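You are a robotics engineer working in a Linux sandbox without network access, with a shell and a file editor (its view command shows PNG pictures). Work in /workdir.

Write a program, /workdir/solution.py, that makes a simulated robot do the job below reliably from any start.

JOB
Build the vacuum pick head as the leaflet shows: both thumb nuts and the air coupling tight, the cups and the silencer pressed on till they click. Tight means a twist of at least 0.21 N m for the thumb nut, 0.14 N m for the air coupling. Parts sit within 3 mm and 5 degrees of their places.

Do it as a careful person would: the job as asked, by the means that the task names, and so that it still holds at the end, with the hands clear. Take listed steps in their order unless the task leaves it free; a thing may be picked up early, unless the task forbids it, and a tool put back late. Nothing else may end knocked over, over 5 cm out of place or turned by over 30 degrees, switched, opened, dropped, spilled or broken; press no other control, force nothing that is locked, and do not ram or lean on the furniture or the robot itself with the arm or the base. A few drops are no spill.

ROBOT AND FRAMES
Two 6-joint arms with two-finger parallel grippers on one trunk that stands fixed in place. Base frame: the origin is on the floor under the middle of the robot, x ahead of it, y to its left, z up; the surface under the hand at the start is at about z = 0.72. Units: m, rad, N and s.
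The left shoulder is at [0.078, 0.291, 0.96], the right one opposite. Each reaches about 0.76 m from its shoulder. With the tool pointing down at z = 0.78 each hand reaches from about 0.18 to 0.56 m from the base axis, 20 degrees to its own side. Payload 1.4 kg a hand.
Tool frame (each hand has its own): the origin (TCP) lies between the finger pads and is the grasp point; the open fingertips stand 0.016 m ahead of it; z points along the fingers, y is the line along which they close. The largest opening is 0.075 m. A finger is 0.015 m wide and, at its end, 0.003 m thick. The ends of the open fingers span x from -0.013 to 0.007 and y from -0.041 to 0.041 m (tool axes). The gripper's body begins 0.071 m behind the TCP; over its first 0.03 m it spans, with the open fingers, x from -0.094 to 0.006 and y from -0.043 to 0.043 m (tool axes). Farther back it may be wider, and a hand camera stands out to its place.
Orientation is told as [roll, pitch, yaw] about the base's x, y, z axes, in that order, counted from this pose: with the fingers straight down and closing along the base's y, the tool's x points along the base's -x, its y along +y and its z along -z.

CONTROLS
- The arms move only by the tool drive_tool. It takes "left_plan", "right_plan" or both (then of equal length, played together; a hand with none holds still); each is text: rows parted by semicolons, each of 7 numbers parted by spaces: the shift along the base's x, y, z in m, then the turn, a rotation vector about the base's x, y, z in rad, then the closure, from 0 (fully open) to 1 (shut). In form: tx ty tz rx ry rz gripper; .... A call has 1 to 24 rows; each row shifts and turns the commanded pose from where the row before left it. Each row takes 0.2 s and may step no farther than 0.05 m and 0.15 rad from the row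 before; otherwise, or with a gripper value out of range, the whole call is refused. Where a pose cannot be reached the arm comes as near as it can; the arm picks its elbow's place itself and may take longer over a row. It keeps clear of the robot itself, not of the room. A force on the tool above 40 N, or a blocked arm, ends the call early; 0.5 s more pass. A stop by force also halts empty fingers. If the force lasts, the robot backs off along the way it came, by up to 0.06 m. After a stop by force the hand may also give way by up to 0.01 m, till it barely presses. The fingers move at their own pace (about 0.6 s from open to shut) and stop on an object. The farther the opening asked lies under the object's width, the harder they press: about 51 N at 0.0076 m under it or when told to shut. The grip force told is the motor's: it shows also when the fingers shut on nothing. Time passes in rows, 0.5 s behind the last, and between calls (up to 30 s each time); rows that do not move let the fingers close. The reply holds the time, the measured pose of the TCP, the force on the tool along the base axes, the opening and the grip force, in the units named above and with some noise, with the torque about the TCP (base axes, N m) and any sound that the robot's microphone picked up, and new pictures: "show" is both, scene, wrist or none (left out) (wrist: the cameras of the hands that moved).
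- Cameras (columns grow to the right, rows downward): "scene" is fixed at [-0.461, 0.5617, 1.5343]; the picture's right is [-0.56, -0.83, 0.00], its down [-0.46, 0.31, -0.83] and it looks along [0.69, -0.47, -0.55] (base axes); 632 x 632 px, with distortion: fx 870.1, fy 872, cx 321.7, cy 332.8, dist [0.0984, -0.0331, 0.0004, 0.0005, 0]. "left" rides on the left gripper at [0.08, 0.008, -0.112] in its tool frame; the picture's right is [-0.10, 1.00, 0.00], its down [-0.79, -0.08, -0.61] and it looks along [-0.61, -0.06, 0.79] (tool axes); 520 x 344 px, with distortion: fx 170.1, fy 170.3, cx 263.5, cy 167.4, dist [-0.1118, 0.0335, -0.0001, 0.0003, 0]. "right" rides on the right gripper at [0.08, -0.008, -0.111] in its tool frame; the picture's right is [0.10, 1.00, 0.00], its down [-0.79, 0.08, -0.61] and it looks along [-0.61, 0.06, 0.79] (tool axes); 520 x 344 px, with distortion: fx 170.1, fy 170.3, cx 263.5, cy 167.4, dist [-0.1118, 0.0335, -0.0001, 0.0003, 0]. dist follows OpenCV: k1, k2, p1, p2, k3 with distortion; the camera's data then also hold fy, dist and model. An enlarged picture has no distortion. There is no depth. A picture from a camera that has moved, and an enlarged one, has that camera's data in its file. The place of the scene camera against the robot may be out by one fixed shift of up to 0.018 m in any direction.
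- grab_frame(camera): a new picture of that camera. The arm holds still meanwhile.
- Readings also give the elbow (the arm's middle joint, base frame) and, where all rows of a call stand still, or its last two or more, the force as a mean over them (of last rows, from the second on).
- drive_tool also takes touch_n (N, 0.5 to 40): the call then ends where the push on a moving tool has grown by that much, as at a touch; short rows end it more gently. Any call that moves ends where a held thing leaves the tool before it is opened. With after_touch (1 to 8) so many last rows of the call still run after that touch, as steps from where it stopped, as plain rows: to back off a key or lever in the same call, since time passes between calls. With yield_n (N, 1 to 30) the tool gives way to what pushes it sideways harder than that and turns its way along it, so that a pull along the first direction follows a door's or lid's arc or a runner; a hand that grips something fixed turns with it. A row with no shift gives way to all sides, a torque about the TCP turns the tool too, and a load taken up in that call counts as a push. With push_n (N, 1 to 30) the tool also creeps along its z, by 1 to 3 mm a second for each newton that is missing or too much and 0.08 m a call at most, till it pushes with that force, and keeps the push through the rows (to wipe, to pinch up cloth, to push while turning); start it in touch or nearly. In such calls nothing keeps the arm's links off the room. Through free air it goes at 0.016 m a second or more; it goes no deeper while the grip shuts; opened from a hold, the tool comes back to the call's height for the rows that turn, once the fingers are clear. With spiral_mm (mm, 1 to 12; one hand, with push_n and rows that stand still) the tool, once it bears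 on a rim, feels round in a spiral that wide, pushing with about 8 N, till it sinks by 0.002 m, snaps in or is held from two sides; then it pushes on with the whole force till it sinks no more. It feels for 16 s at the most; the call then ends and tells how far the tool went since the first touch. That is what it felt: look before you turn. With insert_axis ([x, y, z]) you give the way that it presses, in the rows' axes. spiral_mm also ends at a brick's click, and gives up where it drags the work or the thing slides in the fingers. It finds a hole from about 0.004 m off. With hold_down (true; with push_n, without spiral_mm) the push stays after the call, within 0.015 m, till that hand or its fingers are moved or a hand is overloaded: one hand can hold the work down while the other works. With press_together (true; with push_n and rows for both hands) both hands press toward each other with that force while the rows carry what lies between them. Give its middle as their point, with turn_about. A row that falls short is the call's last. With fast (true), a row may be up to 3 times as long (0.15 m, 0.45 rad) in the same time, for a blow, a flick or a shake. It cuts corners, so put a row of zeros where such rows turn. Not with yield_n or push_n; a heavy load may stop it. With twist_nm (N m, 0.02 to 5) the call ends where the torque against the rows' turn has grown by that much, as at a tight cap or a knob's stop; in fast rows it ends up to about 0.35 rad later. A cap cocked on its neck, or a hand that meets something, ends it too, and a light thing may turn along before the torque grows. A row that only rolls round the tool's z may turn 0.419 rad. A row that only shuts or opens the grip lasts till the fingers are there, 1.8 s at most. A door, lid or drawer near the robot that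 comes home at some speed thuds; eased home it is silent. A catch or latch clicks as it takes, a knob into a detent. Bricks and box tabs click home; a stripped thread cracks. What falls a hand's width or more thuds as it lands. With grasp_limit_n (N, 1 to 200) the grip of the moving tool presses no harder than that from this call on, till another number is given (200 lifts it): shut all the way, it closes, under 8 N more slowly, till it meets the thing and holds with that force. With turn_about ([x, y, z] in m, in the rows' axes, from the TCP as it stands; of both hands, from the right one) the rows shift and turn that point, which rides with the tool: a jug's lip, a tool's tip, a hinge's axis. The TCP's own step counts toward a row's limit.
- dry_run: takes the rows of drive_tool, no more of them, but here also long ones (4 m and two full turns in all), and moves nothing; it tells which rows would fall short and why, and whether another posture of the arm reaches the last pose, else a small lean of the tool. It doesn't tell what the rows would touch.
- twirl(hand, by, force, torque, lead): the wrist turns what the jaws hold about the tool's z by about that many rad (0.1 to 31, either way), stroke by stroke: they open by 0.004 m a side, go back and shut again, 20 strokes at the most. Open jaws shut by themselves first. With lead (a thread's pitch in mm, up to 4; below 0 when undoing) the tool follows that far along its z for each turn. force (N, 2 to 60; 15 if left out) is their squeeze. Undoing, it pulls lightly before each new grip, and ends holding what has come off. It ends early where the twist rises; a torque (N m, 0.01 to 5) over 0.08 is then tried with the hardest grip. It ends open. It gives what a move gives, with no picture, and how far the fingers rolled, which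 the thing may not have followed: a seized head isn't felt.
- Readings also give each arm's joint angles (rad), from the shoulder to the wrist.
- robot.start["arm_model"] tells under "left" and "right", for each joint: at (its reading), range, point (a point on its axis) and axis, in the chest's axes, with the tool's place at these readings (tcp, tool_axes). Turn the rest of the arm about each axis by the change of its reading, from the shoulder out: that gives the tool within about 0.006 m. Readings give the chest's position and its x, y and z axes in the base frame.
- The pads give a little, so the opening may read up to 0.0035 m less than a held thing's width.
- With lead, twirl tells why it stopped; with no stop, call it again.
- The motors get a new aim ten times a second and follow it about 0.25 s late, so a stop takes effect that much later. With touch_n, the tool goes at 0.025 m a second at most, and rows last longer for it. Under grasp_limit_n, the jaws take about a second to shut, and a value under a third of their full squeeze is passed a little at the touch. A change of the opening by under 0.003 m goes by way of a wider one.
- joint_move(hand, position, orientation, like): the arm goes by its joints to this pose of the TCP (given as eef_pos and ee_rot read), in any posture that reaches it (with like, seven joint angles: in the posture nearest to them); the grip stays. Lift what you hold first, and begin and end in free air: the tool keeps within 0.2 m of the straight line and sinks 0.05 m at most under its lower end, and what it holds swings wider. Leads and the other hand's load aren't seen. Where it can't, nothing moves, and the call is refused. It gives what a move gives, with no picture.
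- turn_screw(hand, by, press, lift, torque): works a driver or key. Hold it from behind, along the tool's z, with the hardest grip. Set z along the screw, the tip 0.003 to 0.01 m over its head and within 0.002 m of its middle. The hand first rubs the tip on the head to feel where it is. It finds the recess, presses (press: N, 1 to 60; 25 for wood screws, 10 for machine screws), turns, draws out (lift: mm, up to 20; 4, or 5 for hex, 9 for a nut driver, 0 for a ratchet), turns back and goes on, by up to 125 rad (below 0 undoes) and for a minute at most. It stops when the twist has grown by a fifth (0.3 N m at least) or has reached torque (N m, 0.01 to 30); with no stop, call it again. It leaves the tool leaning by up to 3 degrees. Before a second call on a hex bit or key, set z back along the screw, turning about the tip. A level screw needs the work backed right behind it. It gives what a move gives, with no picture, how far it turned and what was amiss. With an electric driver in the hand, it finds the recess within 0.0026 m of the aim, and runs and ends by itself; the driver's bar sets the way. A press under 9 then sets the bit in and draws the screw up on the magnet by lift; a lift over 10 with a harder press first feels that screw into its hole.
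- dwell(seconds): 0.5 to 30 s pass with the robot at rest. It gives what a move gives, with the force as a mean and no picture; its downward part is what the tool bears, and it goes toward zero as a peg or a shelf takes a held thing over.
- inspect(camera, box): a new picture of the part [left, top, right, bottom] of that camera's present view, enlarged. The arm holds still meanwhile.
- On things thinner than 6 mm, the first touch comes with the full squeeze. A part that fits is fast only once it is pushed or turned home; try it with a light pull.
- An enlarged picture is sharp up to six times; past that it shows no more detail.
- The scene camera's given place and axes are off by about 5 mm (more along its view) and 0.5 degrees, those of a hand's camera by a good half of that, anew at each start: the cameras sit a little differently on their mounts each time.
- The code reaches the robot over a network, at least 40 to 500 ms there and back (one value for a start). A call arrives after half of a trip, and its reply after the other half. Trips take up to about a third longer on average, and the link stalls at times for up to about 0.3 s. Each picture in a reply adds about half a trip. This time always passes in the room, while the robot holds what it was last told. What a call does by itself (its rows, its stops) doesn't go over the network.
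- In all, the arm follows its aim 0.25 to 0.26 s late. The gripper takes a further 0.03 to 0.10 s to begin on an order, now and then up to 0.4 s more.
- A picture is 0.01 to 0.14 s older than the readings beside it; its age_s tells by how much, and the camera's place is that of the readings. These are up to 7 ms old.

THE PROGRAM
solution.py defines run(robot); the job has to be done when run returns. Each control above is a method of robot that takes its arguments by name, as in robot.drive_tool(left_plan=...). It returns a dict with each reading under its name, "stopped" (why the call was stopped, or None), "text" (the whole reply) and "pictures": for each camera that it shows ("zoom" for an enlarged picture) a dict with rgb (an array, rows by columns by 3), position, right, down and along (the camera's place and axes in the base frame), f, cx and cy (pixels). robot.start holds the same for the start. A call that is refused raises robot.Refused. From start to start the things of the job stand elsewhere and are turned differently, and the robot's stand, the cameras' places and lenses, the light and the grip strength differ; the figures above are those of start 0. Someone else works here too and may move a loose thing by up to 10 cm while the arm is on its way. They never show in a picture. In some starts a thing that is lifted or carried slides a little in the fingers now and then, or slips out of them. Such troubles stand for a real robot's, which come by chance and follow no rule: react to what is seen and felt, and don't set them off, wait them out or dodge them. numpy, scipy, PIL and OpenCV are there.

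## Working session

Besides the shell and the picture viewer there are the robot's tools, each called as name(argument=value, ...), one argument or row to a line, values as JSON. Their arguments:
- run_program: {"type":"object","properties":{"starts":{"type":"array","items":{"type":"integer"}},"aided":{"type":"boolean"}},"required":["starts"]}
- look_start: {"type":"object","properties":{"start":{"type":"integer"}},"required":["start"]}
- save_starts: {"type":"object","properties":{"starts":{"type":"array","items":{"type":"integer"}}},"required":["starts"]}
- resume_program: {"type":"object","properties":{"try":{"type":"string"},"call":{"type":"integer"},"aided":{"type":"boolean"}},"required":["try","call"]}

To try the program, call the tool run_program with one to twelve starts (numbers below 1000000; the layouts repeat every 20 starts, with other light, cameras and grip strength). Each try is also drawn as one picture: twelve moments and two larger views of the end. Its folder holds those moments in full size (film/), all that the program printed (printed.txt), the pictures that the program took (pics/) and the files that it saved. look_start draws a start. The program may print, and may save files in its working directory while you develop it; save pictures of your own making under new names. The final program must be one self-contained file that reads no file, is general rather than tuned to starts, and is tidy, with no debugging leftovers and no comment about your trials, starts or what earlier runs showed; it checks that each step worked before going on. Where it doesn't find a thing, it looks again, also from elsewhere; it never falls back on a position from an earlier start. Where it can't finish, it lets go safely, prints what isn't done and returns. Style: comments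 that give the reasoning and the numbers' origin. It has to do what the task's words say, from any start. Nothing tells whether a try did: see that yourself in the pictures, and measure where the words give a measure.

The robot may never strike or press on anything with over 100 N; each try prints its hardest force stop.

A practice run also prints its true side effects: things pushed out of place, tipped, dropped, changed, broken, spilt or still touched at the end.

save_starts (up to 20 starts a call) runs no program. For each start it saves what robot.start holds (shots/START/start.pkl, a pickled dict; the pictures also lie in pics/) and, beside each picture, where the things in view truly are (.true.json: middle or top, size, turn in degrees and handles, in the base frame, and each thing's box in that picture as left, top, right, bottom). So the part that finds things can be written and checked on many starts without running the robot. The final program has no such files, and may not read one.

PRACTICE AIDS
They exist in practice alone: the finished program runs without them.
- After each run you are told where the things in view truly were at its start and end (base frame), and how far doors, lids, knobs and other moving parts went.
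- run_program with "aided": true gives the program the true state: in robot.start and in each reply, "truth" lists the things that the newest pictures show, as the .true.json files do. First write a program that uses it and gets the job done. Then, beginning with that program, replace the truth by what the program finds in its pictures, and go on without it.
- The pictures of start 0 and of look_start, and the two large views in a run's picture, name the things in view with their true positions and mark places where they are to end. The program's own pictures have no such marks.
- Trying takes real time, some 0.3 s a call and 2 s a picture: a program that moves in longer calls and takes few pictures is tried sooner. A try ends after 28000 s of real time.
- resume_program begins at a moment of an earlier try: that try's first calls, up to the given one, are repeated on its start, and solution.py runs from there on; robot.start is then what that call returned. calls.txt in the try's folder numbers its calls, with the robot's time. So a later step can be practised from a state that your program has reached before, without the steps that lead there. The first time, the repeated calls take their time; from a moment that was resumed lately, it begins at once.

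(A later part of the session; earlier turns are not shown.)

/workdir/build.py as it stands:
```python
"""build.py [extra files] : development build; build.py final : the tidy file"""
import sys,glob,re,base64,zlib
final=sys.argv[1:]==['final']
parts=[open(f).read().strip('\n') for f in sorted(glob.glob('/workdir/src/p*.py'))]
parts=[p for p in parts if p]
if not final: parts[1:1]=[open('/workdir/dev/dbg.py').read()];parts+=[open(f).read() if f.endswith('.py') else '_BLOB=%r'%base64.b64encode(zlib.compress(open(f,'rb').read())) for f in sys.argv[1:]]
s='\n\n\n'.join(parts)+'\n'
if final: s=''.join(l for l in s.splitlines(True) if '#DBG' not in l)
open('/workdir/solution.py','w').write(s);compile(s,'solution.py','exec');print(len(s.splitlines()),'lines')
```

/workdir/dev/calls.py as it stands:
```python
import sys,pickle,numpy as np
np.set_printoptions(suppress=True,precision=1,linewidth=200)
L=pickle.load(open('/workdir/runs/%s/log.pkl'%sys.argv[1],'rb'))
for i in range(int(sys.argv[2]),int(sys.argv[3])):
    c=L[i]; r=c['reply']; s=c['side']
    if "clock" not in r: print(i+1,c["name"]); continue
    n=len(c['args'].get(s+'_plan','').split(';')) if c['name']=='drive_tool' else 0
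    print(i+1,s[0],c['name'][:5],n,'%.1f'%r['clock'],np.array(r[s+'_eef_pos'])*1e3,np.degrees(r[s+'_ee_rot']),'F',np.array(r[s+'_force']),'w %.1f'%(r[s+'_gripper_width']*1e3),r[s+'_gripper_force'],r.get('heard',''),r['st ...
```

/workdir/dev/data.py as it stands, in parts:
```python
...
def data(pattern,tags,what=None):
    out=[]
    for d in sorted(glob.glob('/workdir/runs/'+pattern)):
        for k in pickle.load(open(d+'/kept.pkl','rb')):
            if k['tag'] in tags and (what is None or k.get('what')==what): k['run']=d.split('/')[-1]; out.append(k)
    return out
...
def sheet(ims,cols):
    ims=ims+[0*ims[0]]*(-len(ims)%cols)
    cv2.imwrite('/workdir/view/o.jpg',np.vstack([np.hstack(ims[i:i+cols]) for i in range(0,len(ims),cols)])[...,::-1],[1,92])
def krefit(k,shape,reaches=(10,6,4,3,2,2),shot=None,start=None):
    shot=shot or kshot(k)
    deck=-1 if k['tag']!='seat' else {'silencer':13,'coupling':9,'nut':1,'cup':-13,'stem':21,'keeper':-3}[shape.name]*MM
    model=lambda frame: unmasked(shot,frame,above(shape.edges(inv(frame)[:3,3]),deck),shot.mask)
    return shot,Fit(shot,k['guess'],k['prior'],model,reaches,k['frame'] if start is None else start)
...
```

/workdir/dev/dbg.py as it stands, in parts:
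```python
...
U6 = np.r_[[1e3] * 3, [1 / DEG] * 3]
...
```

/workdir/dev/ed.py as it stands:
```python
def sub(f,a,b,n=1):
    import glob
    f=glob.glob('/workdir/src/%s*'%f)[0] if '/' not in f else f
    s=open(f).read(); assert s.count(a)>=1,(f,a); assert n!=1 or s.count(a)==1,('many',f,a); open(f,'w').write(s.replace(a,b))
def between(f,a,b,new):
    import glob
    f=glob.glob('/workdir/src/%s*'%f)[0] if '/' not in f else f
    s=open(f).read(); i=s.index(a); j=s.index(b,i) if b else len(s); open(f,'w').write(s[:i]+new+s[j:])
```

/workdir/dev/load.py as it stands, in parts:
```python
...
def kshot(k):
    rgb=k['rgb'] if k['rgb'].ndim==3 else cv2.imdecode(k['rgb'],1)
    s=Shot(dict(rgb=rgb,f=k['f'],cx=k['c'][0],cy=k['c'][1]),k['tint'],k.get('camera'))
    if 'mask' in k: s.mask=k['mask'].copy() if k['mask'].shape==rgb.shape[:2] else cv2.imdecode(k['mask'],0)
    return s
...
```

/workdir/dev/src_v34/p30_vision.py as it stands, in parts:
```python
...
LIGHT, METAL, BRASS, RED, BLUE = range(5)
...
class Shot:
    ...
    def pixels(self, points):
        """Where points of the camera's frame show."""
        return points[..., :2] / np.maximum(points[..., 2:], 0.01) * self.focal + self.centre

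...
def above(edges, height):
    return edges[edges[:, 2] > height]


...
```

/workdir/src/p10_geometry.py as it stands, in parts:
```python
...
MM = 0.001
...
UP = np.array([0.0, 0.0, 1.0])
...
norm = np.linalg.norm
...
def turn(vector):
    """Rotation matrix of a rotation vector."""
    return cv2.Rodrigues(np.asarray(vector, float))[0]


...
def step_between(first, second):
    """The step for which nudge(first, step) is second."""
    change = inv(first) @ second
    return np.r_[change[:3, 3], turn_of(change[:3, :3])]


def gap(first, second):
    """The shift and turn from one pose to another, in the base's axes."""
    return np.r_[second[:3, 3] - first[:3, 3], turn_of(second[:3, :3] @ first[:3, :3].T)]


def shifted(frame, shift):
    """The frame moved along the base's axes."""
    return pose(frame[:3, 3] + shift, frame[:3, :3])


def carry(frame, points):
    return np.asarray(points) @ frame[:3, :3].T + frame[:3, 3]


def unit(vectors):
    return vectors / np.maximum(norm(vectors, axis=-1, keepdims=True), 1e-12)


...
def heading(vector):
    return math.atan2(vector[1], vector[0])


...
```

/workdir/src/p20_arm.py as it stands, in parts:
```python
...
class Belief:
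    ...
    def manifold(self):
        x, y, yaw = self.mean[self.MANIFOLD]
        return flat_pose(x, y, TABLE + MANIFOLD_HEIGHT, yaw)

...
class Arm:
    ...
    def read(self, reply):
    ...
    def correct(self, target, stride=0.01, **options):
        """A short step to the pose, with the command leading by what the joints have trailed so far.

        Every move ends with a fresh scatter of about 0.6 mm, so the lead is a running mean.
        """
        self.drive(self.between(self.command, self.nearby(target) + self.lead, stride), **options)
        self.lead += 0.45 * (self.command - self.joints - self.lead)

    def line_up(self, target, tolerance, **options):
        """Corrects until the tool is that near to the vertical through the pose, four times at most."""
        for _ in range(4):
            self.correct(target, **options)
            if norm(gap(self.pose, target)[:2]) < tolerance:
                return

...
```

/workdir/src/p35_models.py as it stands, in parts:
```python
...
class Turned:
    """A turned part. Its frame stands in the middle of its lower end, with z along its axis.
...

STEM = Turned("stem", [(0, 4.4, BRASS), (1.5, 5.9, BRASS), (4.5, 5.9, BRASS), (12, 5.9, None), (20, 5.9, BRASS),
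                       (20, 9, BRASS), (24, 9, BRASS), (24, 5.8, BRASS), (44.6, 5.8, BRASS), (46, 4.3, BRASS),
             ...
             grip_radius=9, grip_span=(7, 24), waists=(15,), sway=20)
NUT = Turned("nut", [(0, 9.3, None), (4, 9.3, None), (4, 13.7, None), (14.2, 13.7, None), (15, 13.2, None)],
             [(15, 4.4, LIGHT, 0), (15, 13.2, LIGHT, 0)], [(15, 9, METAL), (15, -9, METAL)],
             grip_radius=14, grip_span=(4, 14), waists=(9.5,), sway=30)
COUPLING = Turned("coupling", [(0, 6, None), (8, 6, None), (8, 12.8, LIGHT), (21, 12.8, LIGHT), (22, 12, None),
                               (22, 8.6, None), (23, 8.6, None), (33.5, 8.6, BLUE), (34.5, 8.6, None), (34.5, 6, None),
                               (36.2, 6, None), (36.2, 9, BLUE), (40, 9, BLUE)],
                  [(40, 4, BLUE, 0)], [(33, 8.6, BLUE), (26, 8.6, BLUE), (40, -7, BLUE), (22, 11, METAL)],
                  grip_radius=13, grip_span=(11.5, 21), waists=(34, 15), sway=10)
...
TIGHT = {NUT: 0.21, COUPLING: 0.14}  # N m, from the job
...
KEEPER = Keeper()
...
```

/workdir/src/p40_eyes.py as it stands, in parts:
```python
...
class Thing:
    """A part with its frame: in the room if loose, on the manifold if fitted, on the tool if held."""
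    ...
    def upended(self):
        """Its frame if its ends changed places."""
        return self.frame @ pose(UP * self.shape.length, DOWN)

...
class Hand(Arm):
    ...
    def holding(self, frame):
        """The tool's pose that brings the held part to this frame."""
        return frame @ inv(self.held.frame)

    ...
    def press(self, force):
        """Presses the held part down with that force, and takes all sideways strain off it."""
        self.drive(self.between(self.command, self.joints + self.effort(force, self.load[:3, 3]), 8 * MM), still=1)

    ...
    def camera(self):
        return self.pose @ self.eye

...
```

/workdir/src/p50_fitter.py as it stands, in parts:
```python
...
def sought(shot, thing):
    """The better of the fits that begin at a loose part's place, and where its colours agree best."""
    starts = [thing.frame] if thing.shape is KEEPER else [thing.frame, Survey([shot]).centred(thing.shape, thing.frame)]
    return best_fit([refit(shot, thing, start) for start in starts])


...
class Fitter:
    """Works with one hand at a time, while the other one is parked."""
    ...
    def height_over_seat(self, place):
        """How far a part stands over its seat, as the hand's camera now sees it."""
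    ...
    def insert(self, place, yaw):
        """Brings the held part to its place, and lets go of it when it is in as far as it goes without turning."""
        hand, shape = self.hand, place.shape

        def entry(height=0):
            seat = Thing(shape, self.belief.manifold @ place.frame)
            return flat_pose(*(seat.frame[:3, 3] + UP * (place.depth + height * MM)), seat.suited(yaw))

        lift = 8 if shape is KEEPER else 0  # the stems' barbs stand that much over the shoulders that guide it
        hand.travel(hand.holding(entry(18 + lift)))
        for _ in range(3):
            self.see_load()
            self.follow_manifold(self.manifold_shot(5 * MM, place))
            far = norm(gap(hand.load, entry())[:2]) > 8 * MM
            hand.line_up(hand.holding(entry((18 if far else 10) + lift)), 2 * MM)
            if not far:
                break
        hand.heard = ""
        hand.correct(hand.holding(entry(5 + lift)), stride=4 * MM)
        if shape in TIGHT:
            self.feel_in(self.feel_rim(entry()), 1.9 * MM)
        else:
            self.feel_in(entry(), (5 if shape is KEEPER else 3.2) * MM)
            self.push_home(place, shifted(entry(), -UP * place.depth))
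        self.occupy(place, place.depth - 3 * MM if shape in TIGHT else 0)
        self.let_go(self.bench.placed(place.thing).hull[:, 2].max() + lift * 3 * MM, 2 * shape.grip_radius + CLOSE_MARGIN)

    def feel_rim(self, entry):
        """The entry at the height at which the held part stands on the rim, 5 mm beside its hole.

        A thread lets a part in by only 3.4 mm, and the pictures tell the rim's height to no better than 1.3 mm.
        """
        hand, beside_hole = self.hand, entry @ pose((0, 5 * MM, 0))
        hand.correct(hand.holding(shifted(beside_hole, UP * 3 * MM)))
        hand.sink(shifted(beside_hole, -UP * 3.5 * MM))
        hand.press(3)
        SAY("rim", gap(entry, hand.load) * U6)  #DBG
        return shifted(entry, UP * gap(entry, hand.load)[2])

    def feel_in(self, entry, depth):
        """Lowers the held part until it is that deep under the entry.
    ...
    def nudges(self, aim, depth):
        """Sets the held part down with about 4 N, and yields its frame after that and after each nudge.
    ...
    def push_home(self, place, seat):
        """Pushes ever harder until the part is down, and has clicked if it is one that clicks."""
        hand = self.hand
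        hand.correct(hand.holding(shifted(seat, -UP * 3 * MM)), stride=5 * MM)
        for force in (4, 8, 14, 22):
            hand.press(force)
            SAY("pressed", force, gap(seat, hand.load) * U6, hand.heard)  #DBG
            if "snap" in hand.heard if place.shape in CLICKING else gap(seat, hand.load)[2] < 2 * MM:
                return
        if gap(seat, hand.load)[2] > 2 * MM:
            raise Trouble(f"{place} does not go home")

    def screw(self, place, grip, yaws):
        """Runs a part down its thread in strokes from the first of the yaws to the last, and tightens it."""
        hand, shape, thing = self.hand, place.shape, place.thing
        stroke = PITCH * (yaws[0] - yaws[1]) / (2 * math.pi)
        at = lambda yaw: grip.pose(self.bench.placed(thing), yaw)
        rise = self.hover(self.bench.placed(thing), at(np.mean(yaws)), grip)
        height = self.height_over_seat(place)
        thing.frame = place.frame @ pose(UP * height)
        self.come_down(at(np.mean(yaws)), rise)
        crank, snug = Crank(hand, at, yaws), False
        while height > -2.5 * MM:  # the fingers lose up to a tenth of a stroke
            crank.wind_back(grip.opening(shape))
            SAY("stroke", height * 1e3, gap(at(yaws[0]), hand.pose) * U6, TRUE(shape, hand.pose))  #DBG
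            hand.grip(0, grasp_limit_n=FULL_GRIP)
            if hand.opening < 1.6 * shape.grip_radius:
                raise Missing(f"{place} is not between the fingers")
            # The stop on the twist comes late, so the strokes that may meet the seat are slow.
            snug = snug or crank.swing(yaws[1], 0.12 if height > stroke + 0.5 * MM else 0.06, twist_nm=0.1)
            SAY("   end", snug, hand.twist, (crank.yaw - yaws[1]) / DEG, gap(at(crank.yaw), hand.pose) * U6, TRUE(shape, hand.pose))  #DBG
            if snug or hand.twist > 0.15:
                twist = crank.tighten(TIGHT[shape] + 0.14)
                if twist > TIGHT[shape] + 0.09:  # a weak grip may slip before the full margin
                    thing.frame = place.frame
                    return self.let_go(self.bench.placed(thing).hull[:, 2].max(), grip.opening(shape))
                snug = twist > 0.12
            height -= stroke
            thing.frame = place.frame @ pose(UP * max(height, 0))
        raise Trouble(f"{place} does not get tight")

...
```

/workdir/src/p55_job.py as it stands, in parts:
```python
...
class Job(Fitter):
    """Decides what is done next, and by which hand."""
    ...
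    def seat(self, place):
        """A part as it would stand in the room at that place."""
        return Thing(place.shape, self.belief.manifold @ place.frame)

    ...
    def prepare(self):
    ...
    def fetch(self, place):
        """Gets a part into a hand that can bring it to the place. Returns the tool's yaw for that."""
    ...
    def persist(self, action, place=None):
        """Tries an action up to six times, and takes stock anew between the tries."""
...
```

```bash
cd /workdir; cat dev/load.py; cat dev/e23.py; cat > dev/n1.py <<'E'
exec(open('/workdir/dev/data.py').read())
D=data('035*',('lying','part'),'nut')
for i,k in enumerate(D):
    f=k['camera']@k['frame']; print(i,k['run'],k['tag'],k['n'],round(k['share'],2),f[:3,3].round(3),f[:3,2].round(2))
E
python3 dev/n1.py; for s in 28 35 36 39; do grep -h "TROUBLE\|GIVEN\|DROP" runs/035_start$s/trace.txt | cut -c1-220 | sed "s/^/$s /"; done
```

```text
import glob,pickle
for _f in sorted(glob.glob('/workdir/src/p*.py')):
    exec(compile(open(_f).read(),_f,'exec'))
    if 'p10' in _f: exec(open('/workdir/dev/dbg.py').read())
_G['echo']=1
def kshot(k):
    rgb=k['rgb'] if k['rgb'].ndim==3 else cv2.imdecode(k['rgb'],1)
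    s=Shot(dict(rgb=rgb,f=k['f'],cx=k['c'][0],cy=k['c'][1]),k['tint'],k.get('camera'))
    if 'mask' in k: s.mask=k['mask'].copy() if k['mask'].shape==rgb.shape[:2] else cv2.imdecode(k['mask'],0)
    return s
class FakeRobot:
    def __init__(s,i): s.start=pickle.load(open(f'/workdir/shots/{i if i<40 else i%20}/start.pkl','rb'))
def _work(self):
    self.prepare()
    self.persist(self.draw_near)
    for place in (self.steps[1][0], self.steps[2][0], self.steps[2][1], self.steps[4][0], self.steps[5][0]):
        self.persist(lambda: self.fill(place), place)
    self.places = []
Job.work = _work
0 035_start28 part 339 0.94 [ 0.56 -0.29  0.73] [0. 0. 1.]
1 035_start28 lying 345 0.86 [ 0.56 -0.29  0.75] [ 0.  0. -1.]
2 035_start28 lying 345 1.0 [ 0.56 -0.29  0.75] [ 0. -0. -1.]
3 035_start28 part 348 0.85 [ 0.56 -0.24  0.73] [0. 0. 1.]
4 035_start28 lying 354 0.92 [ 0.56 -0.24  0.73] [-0.01  0.    1.  ]
5 035_start28 lying 354 0.98 [ 0.56 -0.24  0.73] [-0.    0.01  1.  ]
6 035_start28 part 357 0.9 [ 0.56 -0.24  0.73] [-0.    0.01  1.  ]
7 035_start28 part 390 0.72 [ 0.56 -0.29  0.75] [-0. -0. -1.]
8 035_start28 part 411 0.5 [ 0.34 -0.32  0.74] [-0.88  0.44 -0.18]
9 035_start28 lying 417 0.74 [ 0.32 -0.3   0.74] [ 0.64 -0.76 -0.03]
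10 035_start28 lying 417 0.84 [ 0.32 -0.3   0.74] [ 0.64 -0.77 -0.02]
11 035_start28 part 420 0.87 [ 0.32 -0.3   0.74] [ 0.64 -0.77 -0.02]
12 035_start28 part 444 0.31 [ 0.32 -0.31  0.74] [-0.72  0.68 -0.11]
13 035_start28 lying 452 0.55 [ 0.3  -0.28  0.74] [ 0.48 -0.88  0.  ]
14 035_start28 lying 452 0.97 [ 0.3  -0.28  0.74] [ 0.47 -0.88  0.01]
15 035_start28 part 455 0.97 [ 0.3  -0.28  0.74] [ 0.47 -0.88  0.01]
16 035_start28 part 479 0.49 [ 0.32 -0.31  0.73] [-0.41  0.91  0.1 ]
17 035_start28 lying 487 0.89 [ 0.32 -0.31  0.74] [-0.51  0.86 -0.  ]
18 035_start28 lying 487 0.64 [ 0.32 -0.31  0.74] [-0.51  0.86 -0.  ]
19 035_start28 part 492 0.64 [ 0.32 -0.3   0.74] [-0.51  0.86  0.  ]
20 035_start28 part 515 0.69 [0.38 0.1  0.72] [-0. -0.  1.]
21 035_start28 lying 626 1.0 [ 0.49 -0.06  0.74] [ 0.99 -0.14  0.05]
22 035_start28 lying 626 0.33 [ 0.49 -0.06  0.74] [ 0.99 -0.14  0.05]
23 035_start28 lying 679 1.0 [ 0.47 -0.11  0.79] [-0.99  0.14 -0.08]
24 035_start28 lying 679 0.23 [ 0.47 -0.11  0.79] [-0.99  0.14 -0.08]
25 035_start28 part 682 0.18 [ 0.47 -0.11  0.78] [-0.99  0.14 -0.08]
26 035_start28 lying 962 1.0 [ 0.49 -0.04  0.78] [ 0.99 -0.14  0.09]
27 035_start28 lying 962 0.48 [ 0.49 -0.04  0.78] [ 0.99 -0.14  0.09]
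28 035_start28 lying 1027 0.38 [ 0.44 -0.1   0.78] [ 0.87 -0.12  0.48]
29 035_start28 lying 1027 1.0 [ 0.44 -0.11  0.78] [ 0.87 -0.12  0.48]
30 035_start28 lying 1166 1.0 [ 0.49 -0.06  0.74] [ 0.99 -0.13  0.04]
31 035_start28 lying 1166 0.42 [ 0.49 -0.06  0.74] [ 0.99 -0.13  0.05]
32 035_start28 lying 1241 1.0 [ 0.45 -0.11  0.78] [ 0.98 -0.13  0.11]
33 035_start28 lying 1241 0.18 [ 0.45 -0.11  0.78] [ 0.98 -0.13  0.11]
34 035_start35 part 533 0.83 [ 0.54 -0.3   0.73] [0. 0. 1.]
35 035_start35 lying 539 1.0 [ 0.54 -0.3   0.75] [ 0.  0. -1.]
36 035_start35 lying 539 0.92 [ 0.54 -0.3   0.75] [-0. -0. -1.]
37 035_start35 part 542 0.83 [ 0.53 -0.34  0.73] [0.01 0.01 1.  ]
38 035_start35 lying 548 1.0 [ 0.53 -0.35  0.75] [-0. -0. -1.]
39 035_start35 lying 548 0.85 [ 0.53 -0.35  0.75] [-0. -0. -1.]
40 035_start35 part 551 1.0 [ 0.54 -0.3   0.75] [-0.01 -0.   -1.  ]
41 035_start35 part 575 0.8 [0.35 0.1  0.73] [ 0.97 -0.2  -0.12]
42 035_start35 part 598 0.42 [0.36 0.31 0.74] [-0.31 -0.95 -0.07]
43 035_start35 lying 604 0.82 [0.35 0.29 0.73] [0.71 0.7  0.01]
44 035_start35 lying 604 0.94 [0.35 0.29 0.73] [0.71 0.7  0.01]
45 035_start35 part 607 0.7 [0.35 0.29 0.73] [0.71 0.7  0.01]
46 035_start35 part 632 0.84 [0.36 0.3  0.73] [-0.51  0.86  0.03]
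47 035_start35 lying 696 0.93 [ 0.46 -0.18  0.78] [ 0.98 -0.06  0.18]
48 035_start35 lying 696 0.51 [ 0.46 -0.18  0.78] [ 0.98 -0.06  0.18]
49 035_start35 part 699 0.83 [ 0.53 -0.35  0.73] [0.01 0.01 1.  ]
50 035_start35 lying 705 1.0 [ 0.53 -0.35  0.75] [-0. -0. -1.]
51 035_start35 lying 705 1.0 [ 0.53 -0.35  0.75] [-0. -0. -1.]
52 035_start35 part 708 0.62 [ 0.46 -0.18  0.78] [ 0.98 -0.06  0.18]
53 035_start35 lying 768 1.0 [0.4  0.24 0.75] [ 0.68 -0.74 -0.01]
54 035_start35 lying 768 1.0 [0.4  0.24 0.75] [ 0.68 -0.74 -0.01]
55 035_start35 part 772 0.86 [ 0.53 -0.34  0.73] [0. 0. 1.]
56 035_start35 lying 778 0.93 [ 0.53 -0.35  0.75] [-0.  0. -1.]
57 035_start35 lying 778 1.0 [ 0.53 -0.35  0.75] [-0.  0. -1.]
58 035_start35 part 781 0.86 [ 0.53 -0.34  0.75] [-0.01 -0.   -1.  ]
59 035_start35 part 805 0.88 [0.35 0.1  0.73] [ 0.89 -0.46  0.03]
60 035_start35 part 828 0.14 [0.36 0.31 0.73] [-0.8   0.28  0.53]
61 035_start35 lying 834 1.0 [0.33 0.3  0.73] [ 0.5  -0.86 -0.01]
62 035_start35 lying 834 0.71 [0.33 0.3  0.73] [ 0.5  -0.86 -0.01]
63 035_start35 part 837 0.77 [0.33 0.3  0.74] [ 0.5  -0.86 -0.01]
64 035_start35 part 860 0.27 [0.36 0.28 0.73] [-0.85  0.49  0.18]
65 035_start35 lying 866 0.88 [0.35 0.28 0.74] [-0.5   0.87  0.  ]
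66 035_start35 lying 866 0.7 [0.35 0.28 0.74] [-0.5   0.86  0.  ]
67 035_start35 part 869 0.85 [0.35 0.29 0.73] [-0.5   0.87  0.02]
68 035_start36 part 527 0.91 [ 0.51 -0.23  0.73] [0. 0. 1.]
69 035_start36 lying 592 1.0 [ 0.61 -0.07  0.72] [0.81 0.2  0.54]
70 035_start36 lying 592 0.39 [ 0.61 -0.07  0.72] [0.81 0.2  0.55]
71 035_start36 part 595 0.81 [ 0.52 -0.28  0.73] [0. 0. 1.]
72 035_start36 lying 601 0.9 [ 0.52 -0.28  0.73] [-0.03 -0.    1.  ]
73 035_start36 lying 601 0.95 [ 0.52 -0.28  0.73] [-0.02  0.01  1.  ]
74 035_start36 part 604 0.83 [ 0.52 -0.28  0.73] [-0.01  0.01  1.  ]
75 035_start36 part 635 0.3 [ 0.61 -0.07  0.72] [0.81 0.2  0.55]
76 035_start36 lying 689 1.0 [ 0.67 -0.23  0.73] [ 0.59 -0.78 -0.22]
77 035_start36 lying 689 0.0 [ 0.67 -0.23  0.73] [ 0.59 -0.78 -0.22]
78 035_start36 lying 743 0.63 [ 0.52 -0.1   0.74] [-0.88 -0.25 -0.41]
79 035_start36 lying 743 1.0 [ 0.52 -0.1   0.74] [-0.88 -0.25 -0.41]
80 035_start36 part 793 0.21 [ 0.64 -0.12  0.72] [ 0.01 -0.    1.  ]
81 035_start36 lying 799 1.0 [ 0.62 -0.12  0.74] [0.78 0.19 0.59]
82 035_start36 lying 799 0.31 [ 0.62 -0.12  0.74] [0.78 0.19 0.59]
83 035_start36 part 802 0.24 [ 0.62 -0.12  0.74] [0.79 0.19 0.59]
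84 035_start36 lying 1052 0.59 [ 0.52 -0.1   0.74] [-0.88 -0.25 -0.4 ]
85 035_start36 lying 1052 1.0 [ 0.52 -0.1   0.74] [-0.88 -0.25 -0.4 ]
86 035_start36 lying 1343 0.74 [0.43 0.04 0.77] [ 0.96 -0.22  0.19]
87 035_start36 lying 1343 0.51 [0.43 0.04 0.77] [ 0.96 -0.22  0.18]
88 035_start36 lying 1403 1.0 [ 0.48 -0.07  0.73] [0.92 0.26 0.29]
89 035_start36 lying 1403 0.46 [ 0.48 -0.07  0.73] [0.92 0.26 0.29]
90 035_start36 lying 1463 0.39 [0.41 0.07 0.77] [ 0.27 -0.96  0.01]
91 035_start36 lying 1463 1.0 [0.41 0.07 0.77] [ 0.27 -0.96  0.01]
92 035_start39 part 395 0.89 [ 0.43 -0.32  0.73] [-0.01  0.    1.  ]
93 035_start39 lying 401 0.97 [ 0.43 -0.33  0.74] [-0.01  0.    1.  ]
94 035_start39 lying 401 0.92 [ 0.43 -0.32  0.74] [-0.01  0.01  1.  ]
95 035_start39 part 404 0.88 [ 0.43 -0.32  0.73] [-0.01  0.01  1.  ]
96 035_start39 part 426 0.83 [ 0.3  -0.04  0.72] [-0.    0.01  1.  ]
97 035_start39 lying 433 1.0 [ 0.3  -0.04  0.72] [-0.01 -0.02  1.  ]
98 035_start39 lying 433 1.0 [ 0.3  -0.04  0.72] [-0.01 -0.01  1.  ]
99 035_start39 part 437 0.87 [ 0.3  -0.04  0.72] [-0.   -0.02  1.  ]
100 035_start39 lying 501 0.54 [0.64 0.28 0.73] [ 0.01 -0.79  0.62]
101 035_start39 lying 501 0.19 [0.64 0.28 0.73] [ 0.02 -0.79  0.62]
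102 035_start39 part 511 0.83 [ 0.45 -0.28  0.73] [-0.01  0.    1.  ]
103 035_start39 lying 517 0.97 [ 0.46 -0.28  0.73] [-0.01  0.    1.  ]
104 035_start39 lying 517 0.98 [ 0.46 -0.28  0.74] [-0.01  0.01  1.  ]
105 035_start39 part 520 0.89 [ 0.45 -0.28  0.73] [-0.01  0.01  1.  ]
106 035_start39 part 542 0.88 [ 0.3  -0.04  0.72] [-0.    0.01  1.  ]
107 035_start39 lying 549 1.0 [ 0.3  -0.04  0.72] [-0.01 -0.02  1.  ]
108 035_start39 lying 549 1.0 [ 0.3  -0.04  0.72] [-0.01 -0.01  1.  ]
109 035_start39 part 553 0.83 [ 0.3  -0.04  0.72] [-0.   -0.02  1.  ]
110 035_start39 part 737 0.36 [0.64 0.28 0.72] [-0.  0.  1.]
111 035_start39 lying 743 0.71 [0.64 0.28 0.73] [ 0.06 -0.9   0.43]
112 035_start39 lying 743 0.2 [0.64 0.28 0.73] [ 0.06 -0.91  0.42]
113 035_start39 lying 797 0.79 [0.64 0.28 0.73] [ 0.01 -0.79  0.62]
114 035_start39 lying 797 0.22 [0.64 0.28 0.73] [ 0.01 -0.79  0.62]
115 035_start39 lying 857 0.12 [0.63 0.26 0.73] [0.24 0.63 0.74]
116 035_start39 lying 857 0.83 [0.63 0.26 0.73] [0.24 0.63 0.74]
117 035_start39 lying 1241 0.8 [0.64 0.28 0.73] [ 0.01 -0.79  0.61]
118 035_start39 lying 1241 0.22 [0.64 0.28 0.73] [ 0.01 -0.79  0.61]
119 035_start39 lying 1362 0.47 [0.47 0.1  0.77] [-0. -0. -1.]
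120 035_start39 lying 1362 0.5 [0.47 0.1  0.77] [-0. -0. -1.]
121 035_start39 lying 1422 0.36 [0.49 0.1  0.76] [0.01 0.97 0.23]
122 035_start39 lying 1422 1.0 [0.49 0.1  0.76] [0.01 0.98 0.22]
123 035_start39 lying 1485 0.72 [0.63 0.28 0.73] [ 0.03 -0.8   0.6 ]
124 035_start39 lying 1485 0.17 [0.63 0.28 0.73] [ 0.03 -0.8   0.6 ]
28 [233 325s] DROP stem [0.476 0.209 0.873]
28 [235 328s] TROUBLE the stem has slipped out of the left hand []
28 [524 823s] DROP nut [ 0.469 -0.099  0.862]
28 [526 826s] TROUBLE the nut has slipped out of the right hand []
28 [572 892s] TROUBLE no nut is found within reach []
28 [626 988s] TROUBLE no nut is found within reach []
28 [682 1088s] TROUBLE a nut is not where it was []
28 [682 1088s] GIVEN UP the nut at +126 mm along the manifold
28 [697 1112s] DROP cup [0.49  0.043 0.861]
28 [699 1114s] TROUBLE the cup has slipped out of the right hand [([0.541, 0.034, 0.732], -98.0, 180)]
28 [907 1421s] TROUBLE a cup is not where it was [([0.541, 0.034, 0.732], -98.0, 180)]
28 [972 1540s] TROUBLE no cup is found within reach [([0.541, 0.034, 0.732], -98.0, 180)]
28 [1040 1684s] TROUBLE a cup is not where it was [([0.541, 0.034, 0.732], -98.0, 180)]
28 [1099 1790s] TROUBLE no cup is found within reach [([0.541, 0.034, 0.732], -98.0, 180)]
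28 [1099 1790s] GIVEN UP the cup at +80 mm along the manifold
28 [1112 1818s] TROUBLE the coupling has slipped out of the left hand []
28 [1113 1820s] TROUBLE the left hand was stopped: stopped in row 1 (left hand): the held thing left the tool; the commanded pose is now the measured one []
28 [1186 1953s] DROP coupling [0.438 0.058 0.866]
28 [1188 1956s] TROUBLE the coupling has slipped out of the right hand []
28 [1248 2064s] TROUBLE no coupling is found within reach []
28 [1248 2064s] GIVEN UP the coupling at -32 mm along the manifold
28 [1263 2094s] DROP silencer [0.469 0.111 0.848]
28 [1265 2097s] TROUBLE the silencer has slipped out of the left hand []
35 [210 257s] DROP stem [0.5   0.168 0.843]
35 [212 260s] TROUBLE the stem has slipped out of the left hand [([0.499, 0.084, 0.728], 132.0, 98)]
35 [362 479s] DROP stem [0.385 0.199 0.871]
35 [364 482s] TROUBLE the stem has slipped out of the left hand [([0.393, 0.192, 0.743], 159.0, 42)]
35 [417 555s] TROUBLE no stem is found within reach [([0.393, 0.192, 0.743], 159.0, 42)]
35 [642 902s] DROP nut [0.37  0.284 0.85 ]
35 [644 905s] TROUBLE the nut has slipped out of the left hand [([0.408, 0.235, 0.746], 43.0, 90)]
35 [713 1007s] TROUBLE the nut has slipped out of the right hand [([0.408, 0.235, 0.746], 43.0, 90)]
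35 [969 1371s] TROUBLE the nut does not go in [([0.407, 0.235, 0.746], 43.0, 90)]
35 [1075 1487s] TROUBLE the nut does not go in [([0.407, 0.235, 0.746], 43.0, 90)]
35 [1075 1487s] GIVEN UP the nut at -126 mm along the manifold
36 [206 344s] DROP stem [0.469 0.091 0.87 ]
36 [208 348s] TROUBLE the stem has slipped out of the left hand [([0.363, 0.019, 0.729], -66.0, 98)]
36 [355 638s] DROP stem [0.438 0.182 0.864]
36 [357 641s] TROUBLE the stem has slipped out of the left hand [([0.477, 0.17, 0.729], 84.0, 98)]
36 [537 997s] DROP nut [ 0.465 -0.023  0.852]
36 [539 1000s] TROUBLE the nut has slipped out of the right hand [([0.476, -0.02, 0.764], -47.0, 26)]
36 [635 1180s] TROUBLE a nut is not where it was [([0.476, -0.02, 0.764], -47.0, 26)]
36 [689 1283s] TROUBLE no nut is found within reach [([0.476, -0.02, 0.764], -47.0, 26)]
36 [743 1390s] TROUBLE no nut is found within reach [([0.476, -0.02, 0.764], -47.0, 26)]
36 [802 1513s] TROUBLE a nut is not where it was [([0.476, -0.02, 0.764], -47.0, 26)]
36 [802 1513s] GIVEN UP the nut at +126 mm along the manifold
36 [872 1627s] DROP cup [ 0.421 -0.201  0.874]
36 [874 1630s] TROUBLE the cup has slipped out of the right hand [([0.399, -0.251, 0.744], -12.0, 180)]
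36 [997 1852s] DROP cup [ 0.472 -0.237  0.869]
36 [999 1856s] TROUBLE the cup has slipped out of the right hand [([0.374, -0.303, 0.744], -20.0, 180), ([0.432, -0.189, 0.729], -99.0, 85)]
36 [1159 2162s] DROP coupling [0.448 0.073 0.844]
36 [1161 2166s] TROUBLE the coupling has slipped out of the left hand []
36 [1288 2414s] DROP silencer [0.464 0.024 0.861]
36 [1290 2418s] TROUBLE the silencer has slipped out of the left hand []
36 [1349 2533s] TROUBLE no silencer is found within reach []
36 [1410 2669s] TROUBLE no silencer is found within reach []
36 [1472 2810s] TROUBLE a silencer is not where it was []
36 [1472 2810s] GIVEN UP the silencer at +32 mm along the manifold
39 [249 327s] DROP stem [0.488 0.151 0.859]
39 [251 330s] TROUBLE the stem has slipped out of the left hand [([0.474, 0.217, 0.729], 87.0, 98)]
39 [446 626s] DROP nut [0.395 0.055 0.846]
39 [448 628s] TROUBLE the nut has slipped out of the left hand [([0.282, 0.049, 0.734], -50.0, 90)]
39 [659 919s] TROUBLE the nut does not go in [([0.674, -0.301, 0.014], -47.0, 90)]
39 [687 947s] TROUBLE no nut is found within reach [([0.674, -0.301, 0.014], -47.0, 90)]
39 [743 1030s] TROUBLE no nut is found within reach [([0.674, -0.301, 0.014], -47.0, 90)]
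39 [803 1130s] TROUBLE no nut is found within reach [([0.674, -0.301, 0.014], -47.0, 90)]
39 [863 1231s] TROUBLE no nut is found within reach [([0.674, -0.301, 0.014], -47.0, 90)]
39 [863 1231s] GIVEN UP the nut at +126 mm along the manifold
39 [906 1296s] DROP cup [0.527 0.091 0.872]
39 [908 1299s] TROUBLE the cup has slipped out of the right hand [([0.515, 0.088, 0.763], -89.0, 83)]
39 [1126 1594s] DROP coupling [0.499 0.141 0.868]
39 [1128 1597s] TROUBLE the coupling has slipped out of the left hand []
39 [1187 1690s] TROUBLE no coupling is found within reach []
39 [1309 1885s] TROUBLE no silencer is found within reach []
39 [1368 1974s] TROUBLE no silencer is found within reach []
39 [1431 2088s] TROUBLE a silencer is not where it was []
39 [1491 2178s] TROUBLE no silencer is found within reach []
39 [1491 2178s] GIVEN UP the silencer at +32 mm along the manifold
```

```bash
cd /workdir; cat > dev/n2.py <<'E'
exec(open('/workdir/dev/data.py').read())
D=data('035*',('lying','part'),'nut')
ims=[]
for i in (0,1,2,7,9,10,11,14,15,17,18,20,41,43,44,53,54,59,97,99):
    k=D[i]; s=kshot(k); c=s.pixels(carry(k['frame'],UP*.008)); r=s.focal*.026/carry(k['frame'],UP*.008)[2]; sc=260/(2*r)
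    M=np.array([[sc,0,130-sc*c[0]],[0,sc,130-sc*c[1]]]); im=cv2.warpAffine(s.rgb,M,(260,260),flags=cv2.INTER_CUBIC); cv2.putText(im,str(i),(3,14),0,.45,(255,255,0),1); ims.append(im)
sheet(ims,5)
E
python3 dev/n2.py
```

```text
(no output)
```

View /workdir/view/o.jpg

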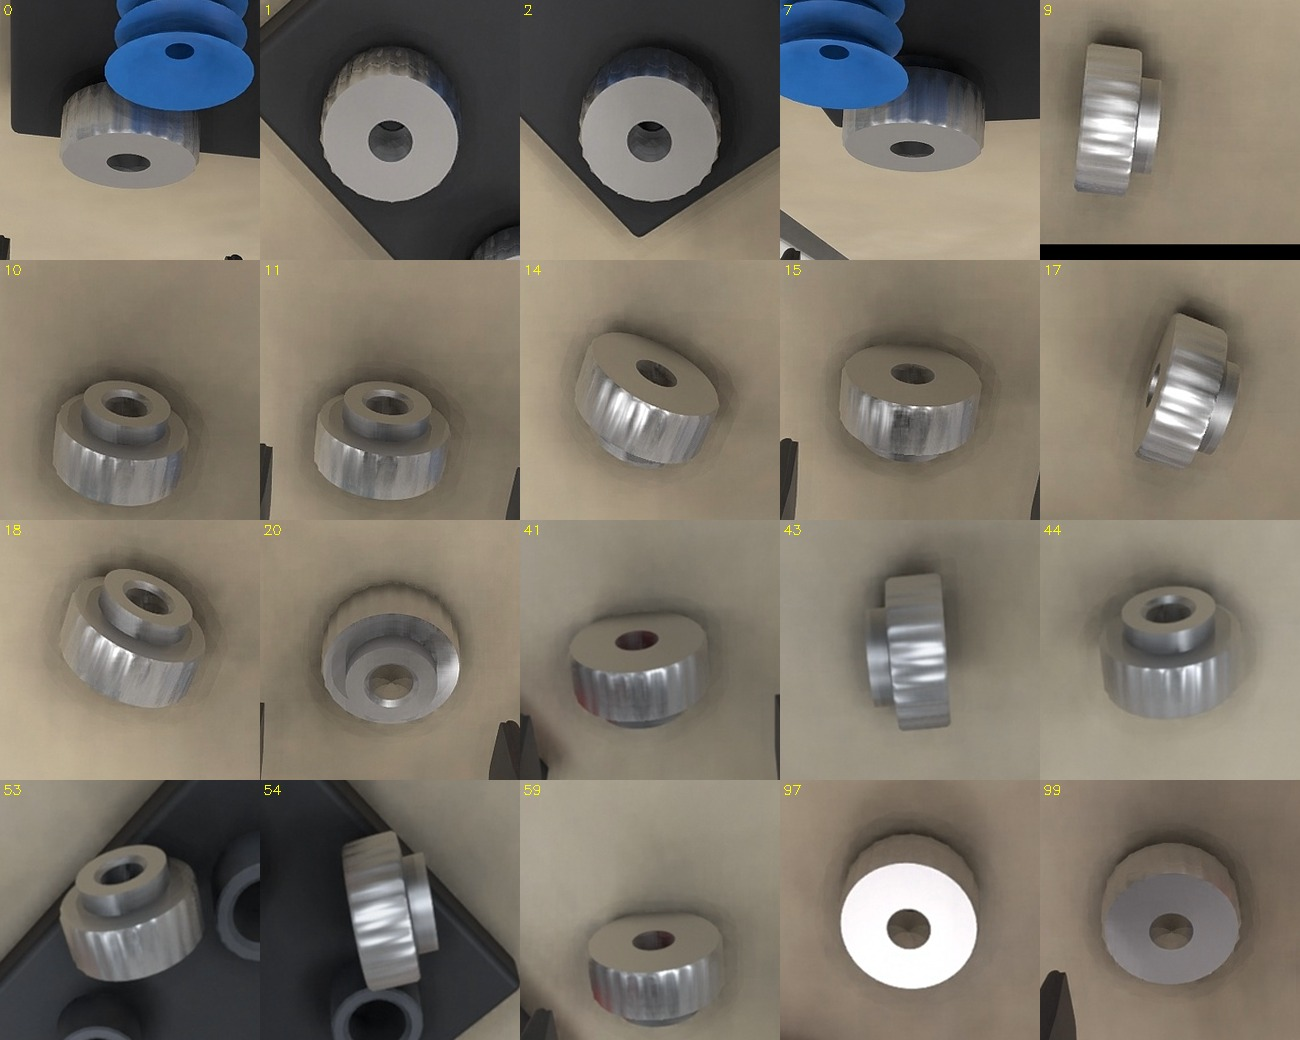

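```bash
cd /workdir; grep -n -B6 -A3 "slipped\|left the tool" runs/034_start24/trace.txt | cut -c1-200 | head -40; grep -B8 -A2 "1112 1818s\] TROUBLE" runs/035_start28/trace.txt | cut -c1-200; python3 dev/calls.py 035_start28 1100 1113
```

```text
288-[672 1202s] seat 144/0.94 cup [-0.078 -0.168 -0.236 -0.108  0.386  0.   ] 
289-[672 1202s] DONE the cup at +48 mm along the manifold -0.24 [[0.474, -0.08, -68.0]]
290-[672 1202s] plan the coupling at -32 mm along the manifold left 1.95 [0.534 0.208 0.766] -11.08 16.00 (0.014, np.float64(0.034))
291-[676 1212s] part 113/0.82 coupling [-3.5 -2.4  3.4 -0.2  0.4 -0. ] 
292-[679 1216s] grip [1.4 0.3 1. ]
293-[684 1221s] load 94/0.91 coupling [ 1.1  0.2  0.1  0.8 -0.  -0. ] 
294:[685 1223s] REPLY left stopped in row 8 (left hand): the held thing left the tool; the commanded pose is now the measured one heard: thud | stopped in row 8 (left hand): the held thing left the to
295:[685 1223s] TROUBLE the coupling has slipped out of the left hand
296-[691 1229s] man 750/0.92 0.03 [ 0.1  1.2  0.2  0.1  0.  -0. ] 
297-[695 1241s] man 971/0.96 0.00 [-1.  -1.7 -0.  -0.3  0.4  0.1] 
298-[695 1241s] seat 14/0.14 coupling [-0.1 -0.   7.4  0.1 -0.5 -0. ] PIC
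[1099 1790s] lying 93/0.58 cup 0.35 [0.537 0.038 0.728] [-0.3  0.9  0.3] PIC
[1099 1790s] lying 19/0.10 cup 0.35 [0.537 0.038 0.728] [-0.3  0.9  0.3] PIC
[1099 1790s] TROUBLE no cup is found within reach [([0.541, 0.034, 0.732], -98.0, 180)]
[1099 1790s] GIVEN UP the cup at +80 mm along the manifold
[1102 1804s] plan the coupling at -32 mm along the manifold left 1.57 [0.502 0.344 0.766] [0. 0. 1.] 5.67 lean 0.00 14.00 34.00 roll 0.00
[1105 1809s] part 113/0.89 coupling [-1.7 -1.8  3.6 -0.1  0.3  0. ] 
[1105 1809s]    upended 0.27
[1108 1813s] grip [-0.6  0.2 -2.6]
[1112 1818s] TROUBLE the coupling has slipped out of the left hand []
[1113 1820s] REPLY left stopped in row 1 (left hand): the held thing left the tool; the commanded pose is now the measured one stopped in row 1 (left hand): the held thing left the tool; the commanded
[1113 1820s] TROUBLE the left hand was stopped: stopped in row 1 (left hand): the held thing left the tool; the commanded pose is now the measured one []
1101 l drive 2 1802.2 [543.4  26.1 821.9] [ -0.5 -21.4  14.1] F [ 0.3 -0.8  0.2] w 75.0 0.1  
1102 l drive 4 1803.9 [543.5  27.2 862. ] [ -2.4 -23.   15. ] F [-4.4  3.2 -2.6] w 75.0 0.0  
1103 l drive 12 1807.8 [506.5 340.8 806.9] [-1.8  0.3  4.2] F [4.  0.4 2. ] w 40.1 0.0  
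1104 l dwell 0 1809.0 [506.2 340.8 807. ] [-1.8  0.3  4.2] F [ 1.5 -0.3  0.1] w 40.1 0.0  
1105 inspect
1106 l drive 1 1810.5 [500.5 341.  795.8] [-2.2  1.1  4.5] F [-8.8 -1.9  0.8] w 40.1 0.0  
1107 l drive 3 1811.9 [502.8 339.1 772.7] [-2.4  0.3  3.9] F [-8.3 -0.2  2.1] w 40.1 0.2  
1108 l drive 2 1813.1 [503.5 340.  766.7] [-2.4  0.1  4. ] F [ 0.6 -0.8  1.9] w 40.1 0.0  
1109 l drive 2 1814.4 [503.4 340.4 765.6] [-2.2 -0.1  4.1] F [3.2 0.4 2.2] w 24.2 53.1  
1110 l drive 4 1816.0 [501.  340.6 781.7] [-2.2  0.5  4.1] F [ 0.6 -0.7 -1. ] w 24.2 53.3  
1111 l drive 2 1817.3 [500.6 339.  822.6] [-2.2  1.1  4. ] F [-3.  -1.2 -1.9] w 25.2 0.1  
1112 l dwell 0 1818.5 [501.  339.1 822.4] [-2.2  1.   4. ] F [ 0.2  0.  -1.9] w 0.1 40.8  
1113 l drive 1 1819.5 [501.  339.5 821.8] [-2.2  0.9  4. ] F [-0.2  1.2  0.1] w 0.1 41.1  stopped in row 1 (left hand): the held thing left the tool; the commanded pose is now the measured one
```

```bash
cd /workdir; cat > dev/n3.py <<'E'
exec(open('/workdir/dev/data.py').read())
D=data('034*',('load','part','seat'),'nut')
prof=[(0, 9.3, None), (4, 9.3, None), (4, 13.7, None), (14.2, 13.7, None), (15, 13.2, None)]
top=[(15, 4.4, LIGHT, 0), (15, 13.2, LIGHT, 0)]
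N2=Turned("nut",prof,top+[(0,4.6,LIGHT,0),(0,8.8,LIGHT,0),(4,13.4,LIGHT,0)],NUT.paint,14,(4,14),(9.5,))
for tag in ('load','part','seat'):
    R=[]
    for k in D:
        if k['tag']!=tag: continue
        s,a=krefit(k,NUT); _,b=krefit(k,N2,shot=s)
        up=sought(s,Thing(N2,Thing(N2,k['camera']@k['frame']).upended())) if tag=='part' else b
        R.append(np.r_[a.hits,a.share*100,b.hits,b.share*100,up.hits,up.share*100,step_between(a.frame,b.frame)*U6])
    R=np.array(R); print(tag,len(R),'\n',R.mean(0),'\n',R.std(0),'\n',R.min(0),'\n',R.max(0))
E
python3 dev/n3.py
```

```text
load 34 
 [80.   93.32 93.35 77.34 93.35 77.34  0.19  0.01 -0.13  0.01 -0.11 -0.  ] 
 [4.77 4.85 9.08 5.47 9.08 5.47 0.15 0.02 0.14 0.04 0.15 0.  ] 
 [65.   78.31 74.   63.25 74.   63.25 -0.06 -0.04 -0.57 -0.06 -0.57 -0.01] 
 [ 87.    98.86 112.    90.09 112.    90.09   0.56   0.06   0.05   0.16   0.04   0.  ]
part 17 
 [ 90.53  87.05 106.24  80.46  83.71  48.55   0.98   0.08  -0.84   0.14  -0.34  -0.  ] 
 [ 7.03  6.76  9.9   7.02 16.2   7.86  0.76  0.24  0.5   0.25  0.17  0.  ] 
 [75.   72.12 82.   60.14 32.   25.4   0.11 -0.66 -1.67 -0.3  -0.72 -0.  ] 
 [100.    96.15 124.    92.54 103.    59.2    2.84   0.52  -0.11   0.65  -0.04   0.  ]
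seat 32 
 [ 91.62  88.1  117.22  89.8  117.22  89.8    0.    -0.    -0.02  -0.02  -0.01  -0.  ] 
 [6.08 5.84 6.16 4.59 6.16 4.59 0.06 0.07 0.08 0.05 0.1  0.  ] 
 [ 74.    71.15 102.    78.46 102.    78.46  -0.16  -0.17  -0.19  -0.09  -0.16  -0.  ] 
 [102.    98.08 128.    98.46 128.    98.46   0.12   0.19   0.1    0.1    0.36   0.  ]
```

```bash
cd /workdir; cat > /tmp/e.py <<'E'
exec(open('/workdir/dev/ed.py').read())
sub('p35','''STEM = Turned("stem"''','''class Knurled(Turned):
    """From above only its top face gives sharp edges, as the knurl mirrors what stands round it."""

    def edges(self, eye):
        edges = super().edges(eye)
        return above(edges, self.length - 0.1 * MM) if eye[2] > 0.25 * norm(eye) else edges


STEM = Turned("stem"''')
between('p35','NUT = Turned(','COUPLING = Turned','''NUT = Knurled("nut", [(0, 8.8, LIGHT), (4, 8.8, LIGHT), (4, 13.7, None), (14.2, 13.7, LIGHT), (15, 13.2, None)],
              [(15, 4.4, LIGHT, 0), (15, 13.2, LIGHT, 0), (0, 4.4, LIGHT, 0), (0, 8.7, LIGHT, 0), (4, 13.6, LIGHT, 0)],
              [(15, 9, METAL), (15, -9, METAL)], grip_radius=14, grip_span=(4, 14), waists=(9.5,), sway=30)
''')
between('p50','        if shape in TIGHT:\n            self.feel_in(self.feel_rim','            self.push_home','''        if shape is COUPLING:
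            self.feel_in(self.feel_rim(entry()), 1.9 * MM)
        else:
            self.feel_in(entry(), {NUT: 2.2, KEEPER: 5}.get(shape, 3.2) * MM)
        if shape not in TIGHT:
''')
between('p50','    def feel_rim','        hand.correct(hand.holding(shifted(beside_hole','''    def feel_rim(self, entry):
        """The entry at the height at which the held part stands on the manifold's block, 12 mm beside its hole.

        A thread lets a part in by only 3.4 mm, and the pictures tell that height to no better than 1.3 mm.
        """
        hand, beside_hole = self.hand, shifted(entry, self.belief.manifold[:3, 0] * 12 * MM)
''')
between('p50','        if gap(seat, hand.load)[2] > 2 * MM:\n            raise','\n    def screw','')
E
python3 /tmp/e.py; cat > dev/e25.py <<'E'
def _work(self):
    self.prepare()
    self.persist(self.draw_near)
    place = self.steps[4][0]
    for i in range(2):
        self.insert(place, self.fetch(place))
        h = self.height_over_seat(place); print('height %.1f' % (h * 1e3))
        if i == 0:
            self.bench.fitted.remove(place.thing); place.thing = None
            t = Thing(COUPLING, shifted(self.seat(place).frame, UP * h)); t.examined = True
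            self.bench.loose.append(t)
    self.places = []
Job.work = _work
_fi = Fitter.feel_in
def _feel(self, entry, depth):
    hand = self.hand
    f = lambda fr: '(%.1f %.1f %.1f)' % tuple((gap(entry, fr)[:3] @ turn(UP * heading(entry[:3, 0]))) * 1e3)
    sight = unit(entry[:3, 3] - hand.camera[:3, 3]) @ turn(UP * heading(entry[:3, 0]))
    out = ['sight', sight.round(2), 'rim %.1f' % ((entry[2, 3] - self.belief.manifold[2, 3]) * 1e3)]
    aim = shifted(entry, self.belief.manifold[:3, 0] * 14 * MM)
    hand.line_up(hand.holding(shifted(aim, UP * 2.5 * MM)), 1.2 * MM, stride=4 * MM)
    out += ['flat'] + ['%.1f' % (gap(entry, r)[2] * 1e3) for r in self.nudges(aim, depth)]
    hand.press(8); out.append('p8 %.1f' % (gap(entry, hand.load)[2] * 1e3))
    _fi(self, entry, depth)
    out += ['in', f(hand.load)]
    for force in (3, 8):
        hand.press(force); out.append(f(hand.load))
    print(*out)
Fitter.feel_in = _feel
E
python3 build.py dev/e25.py
```

```text
2240 lines
```

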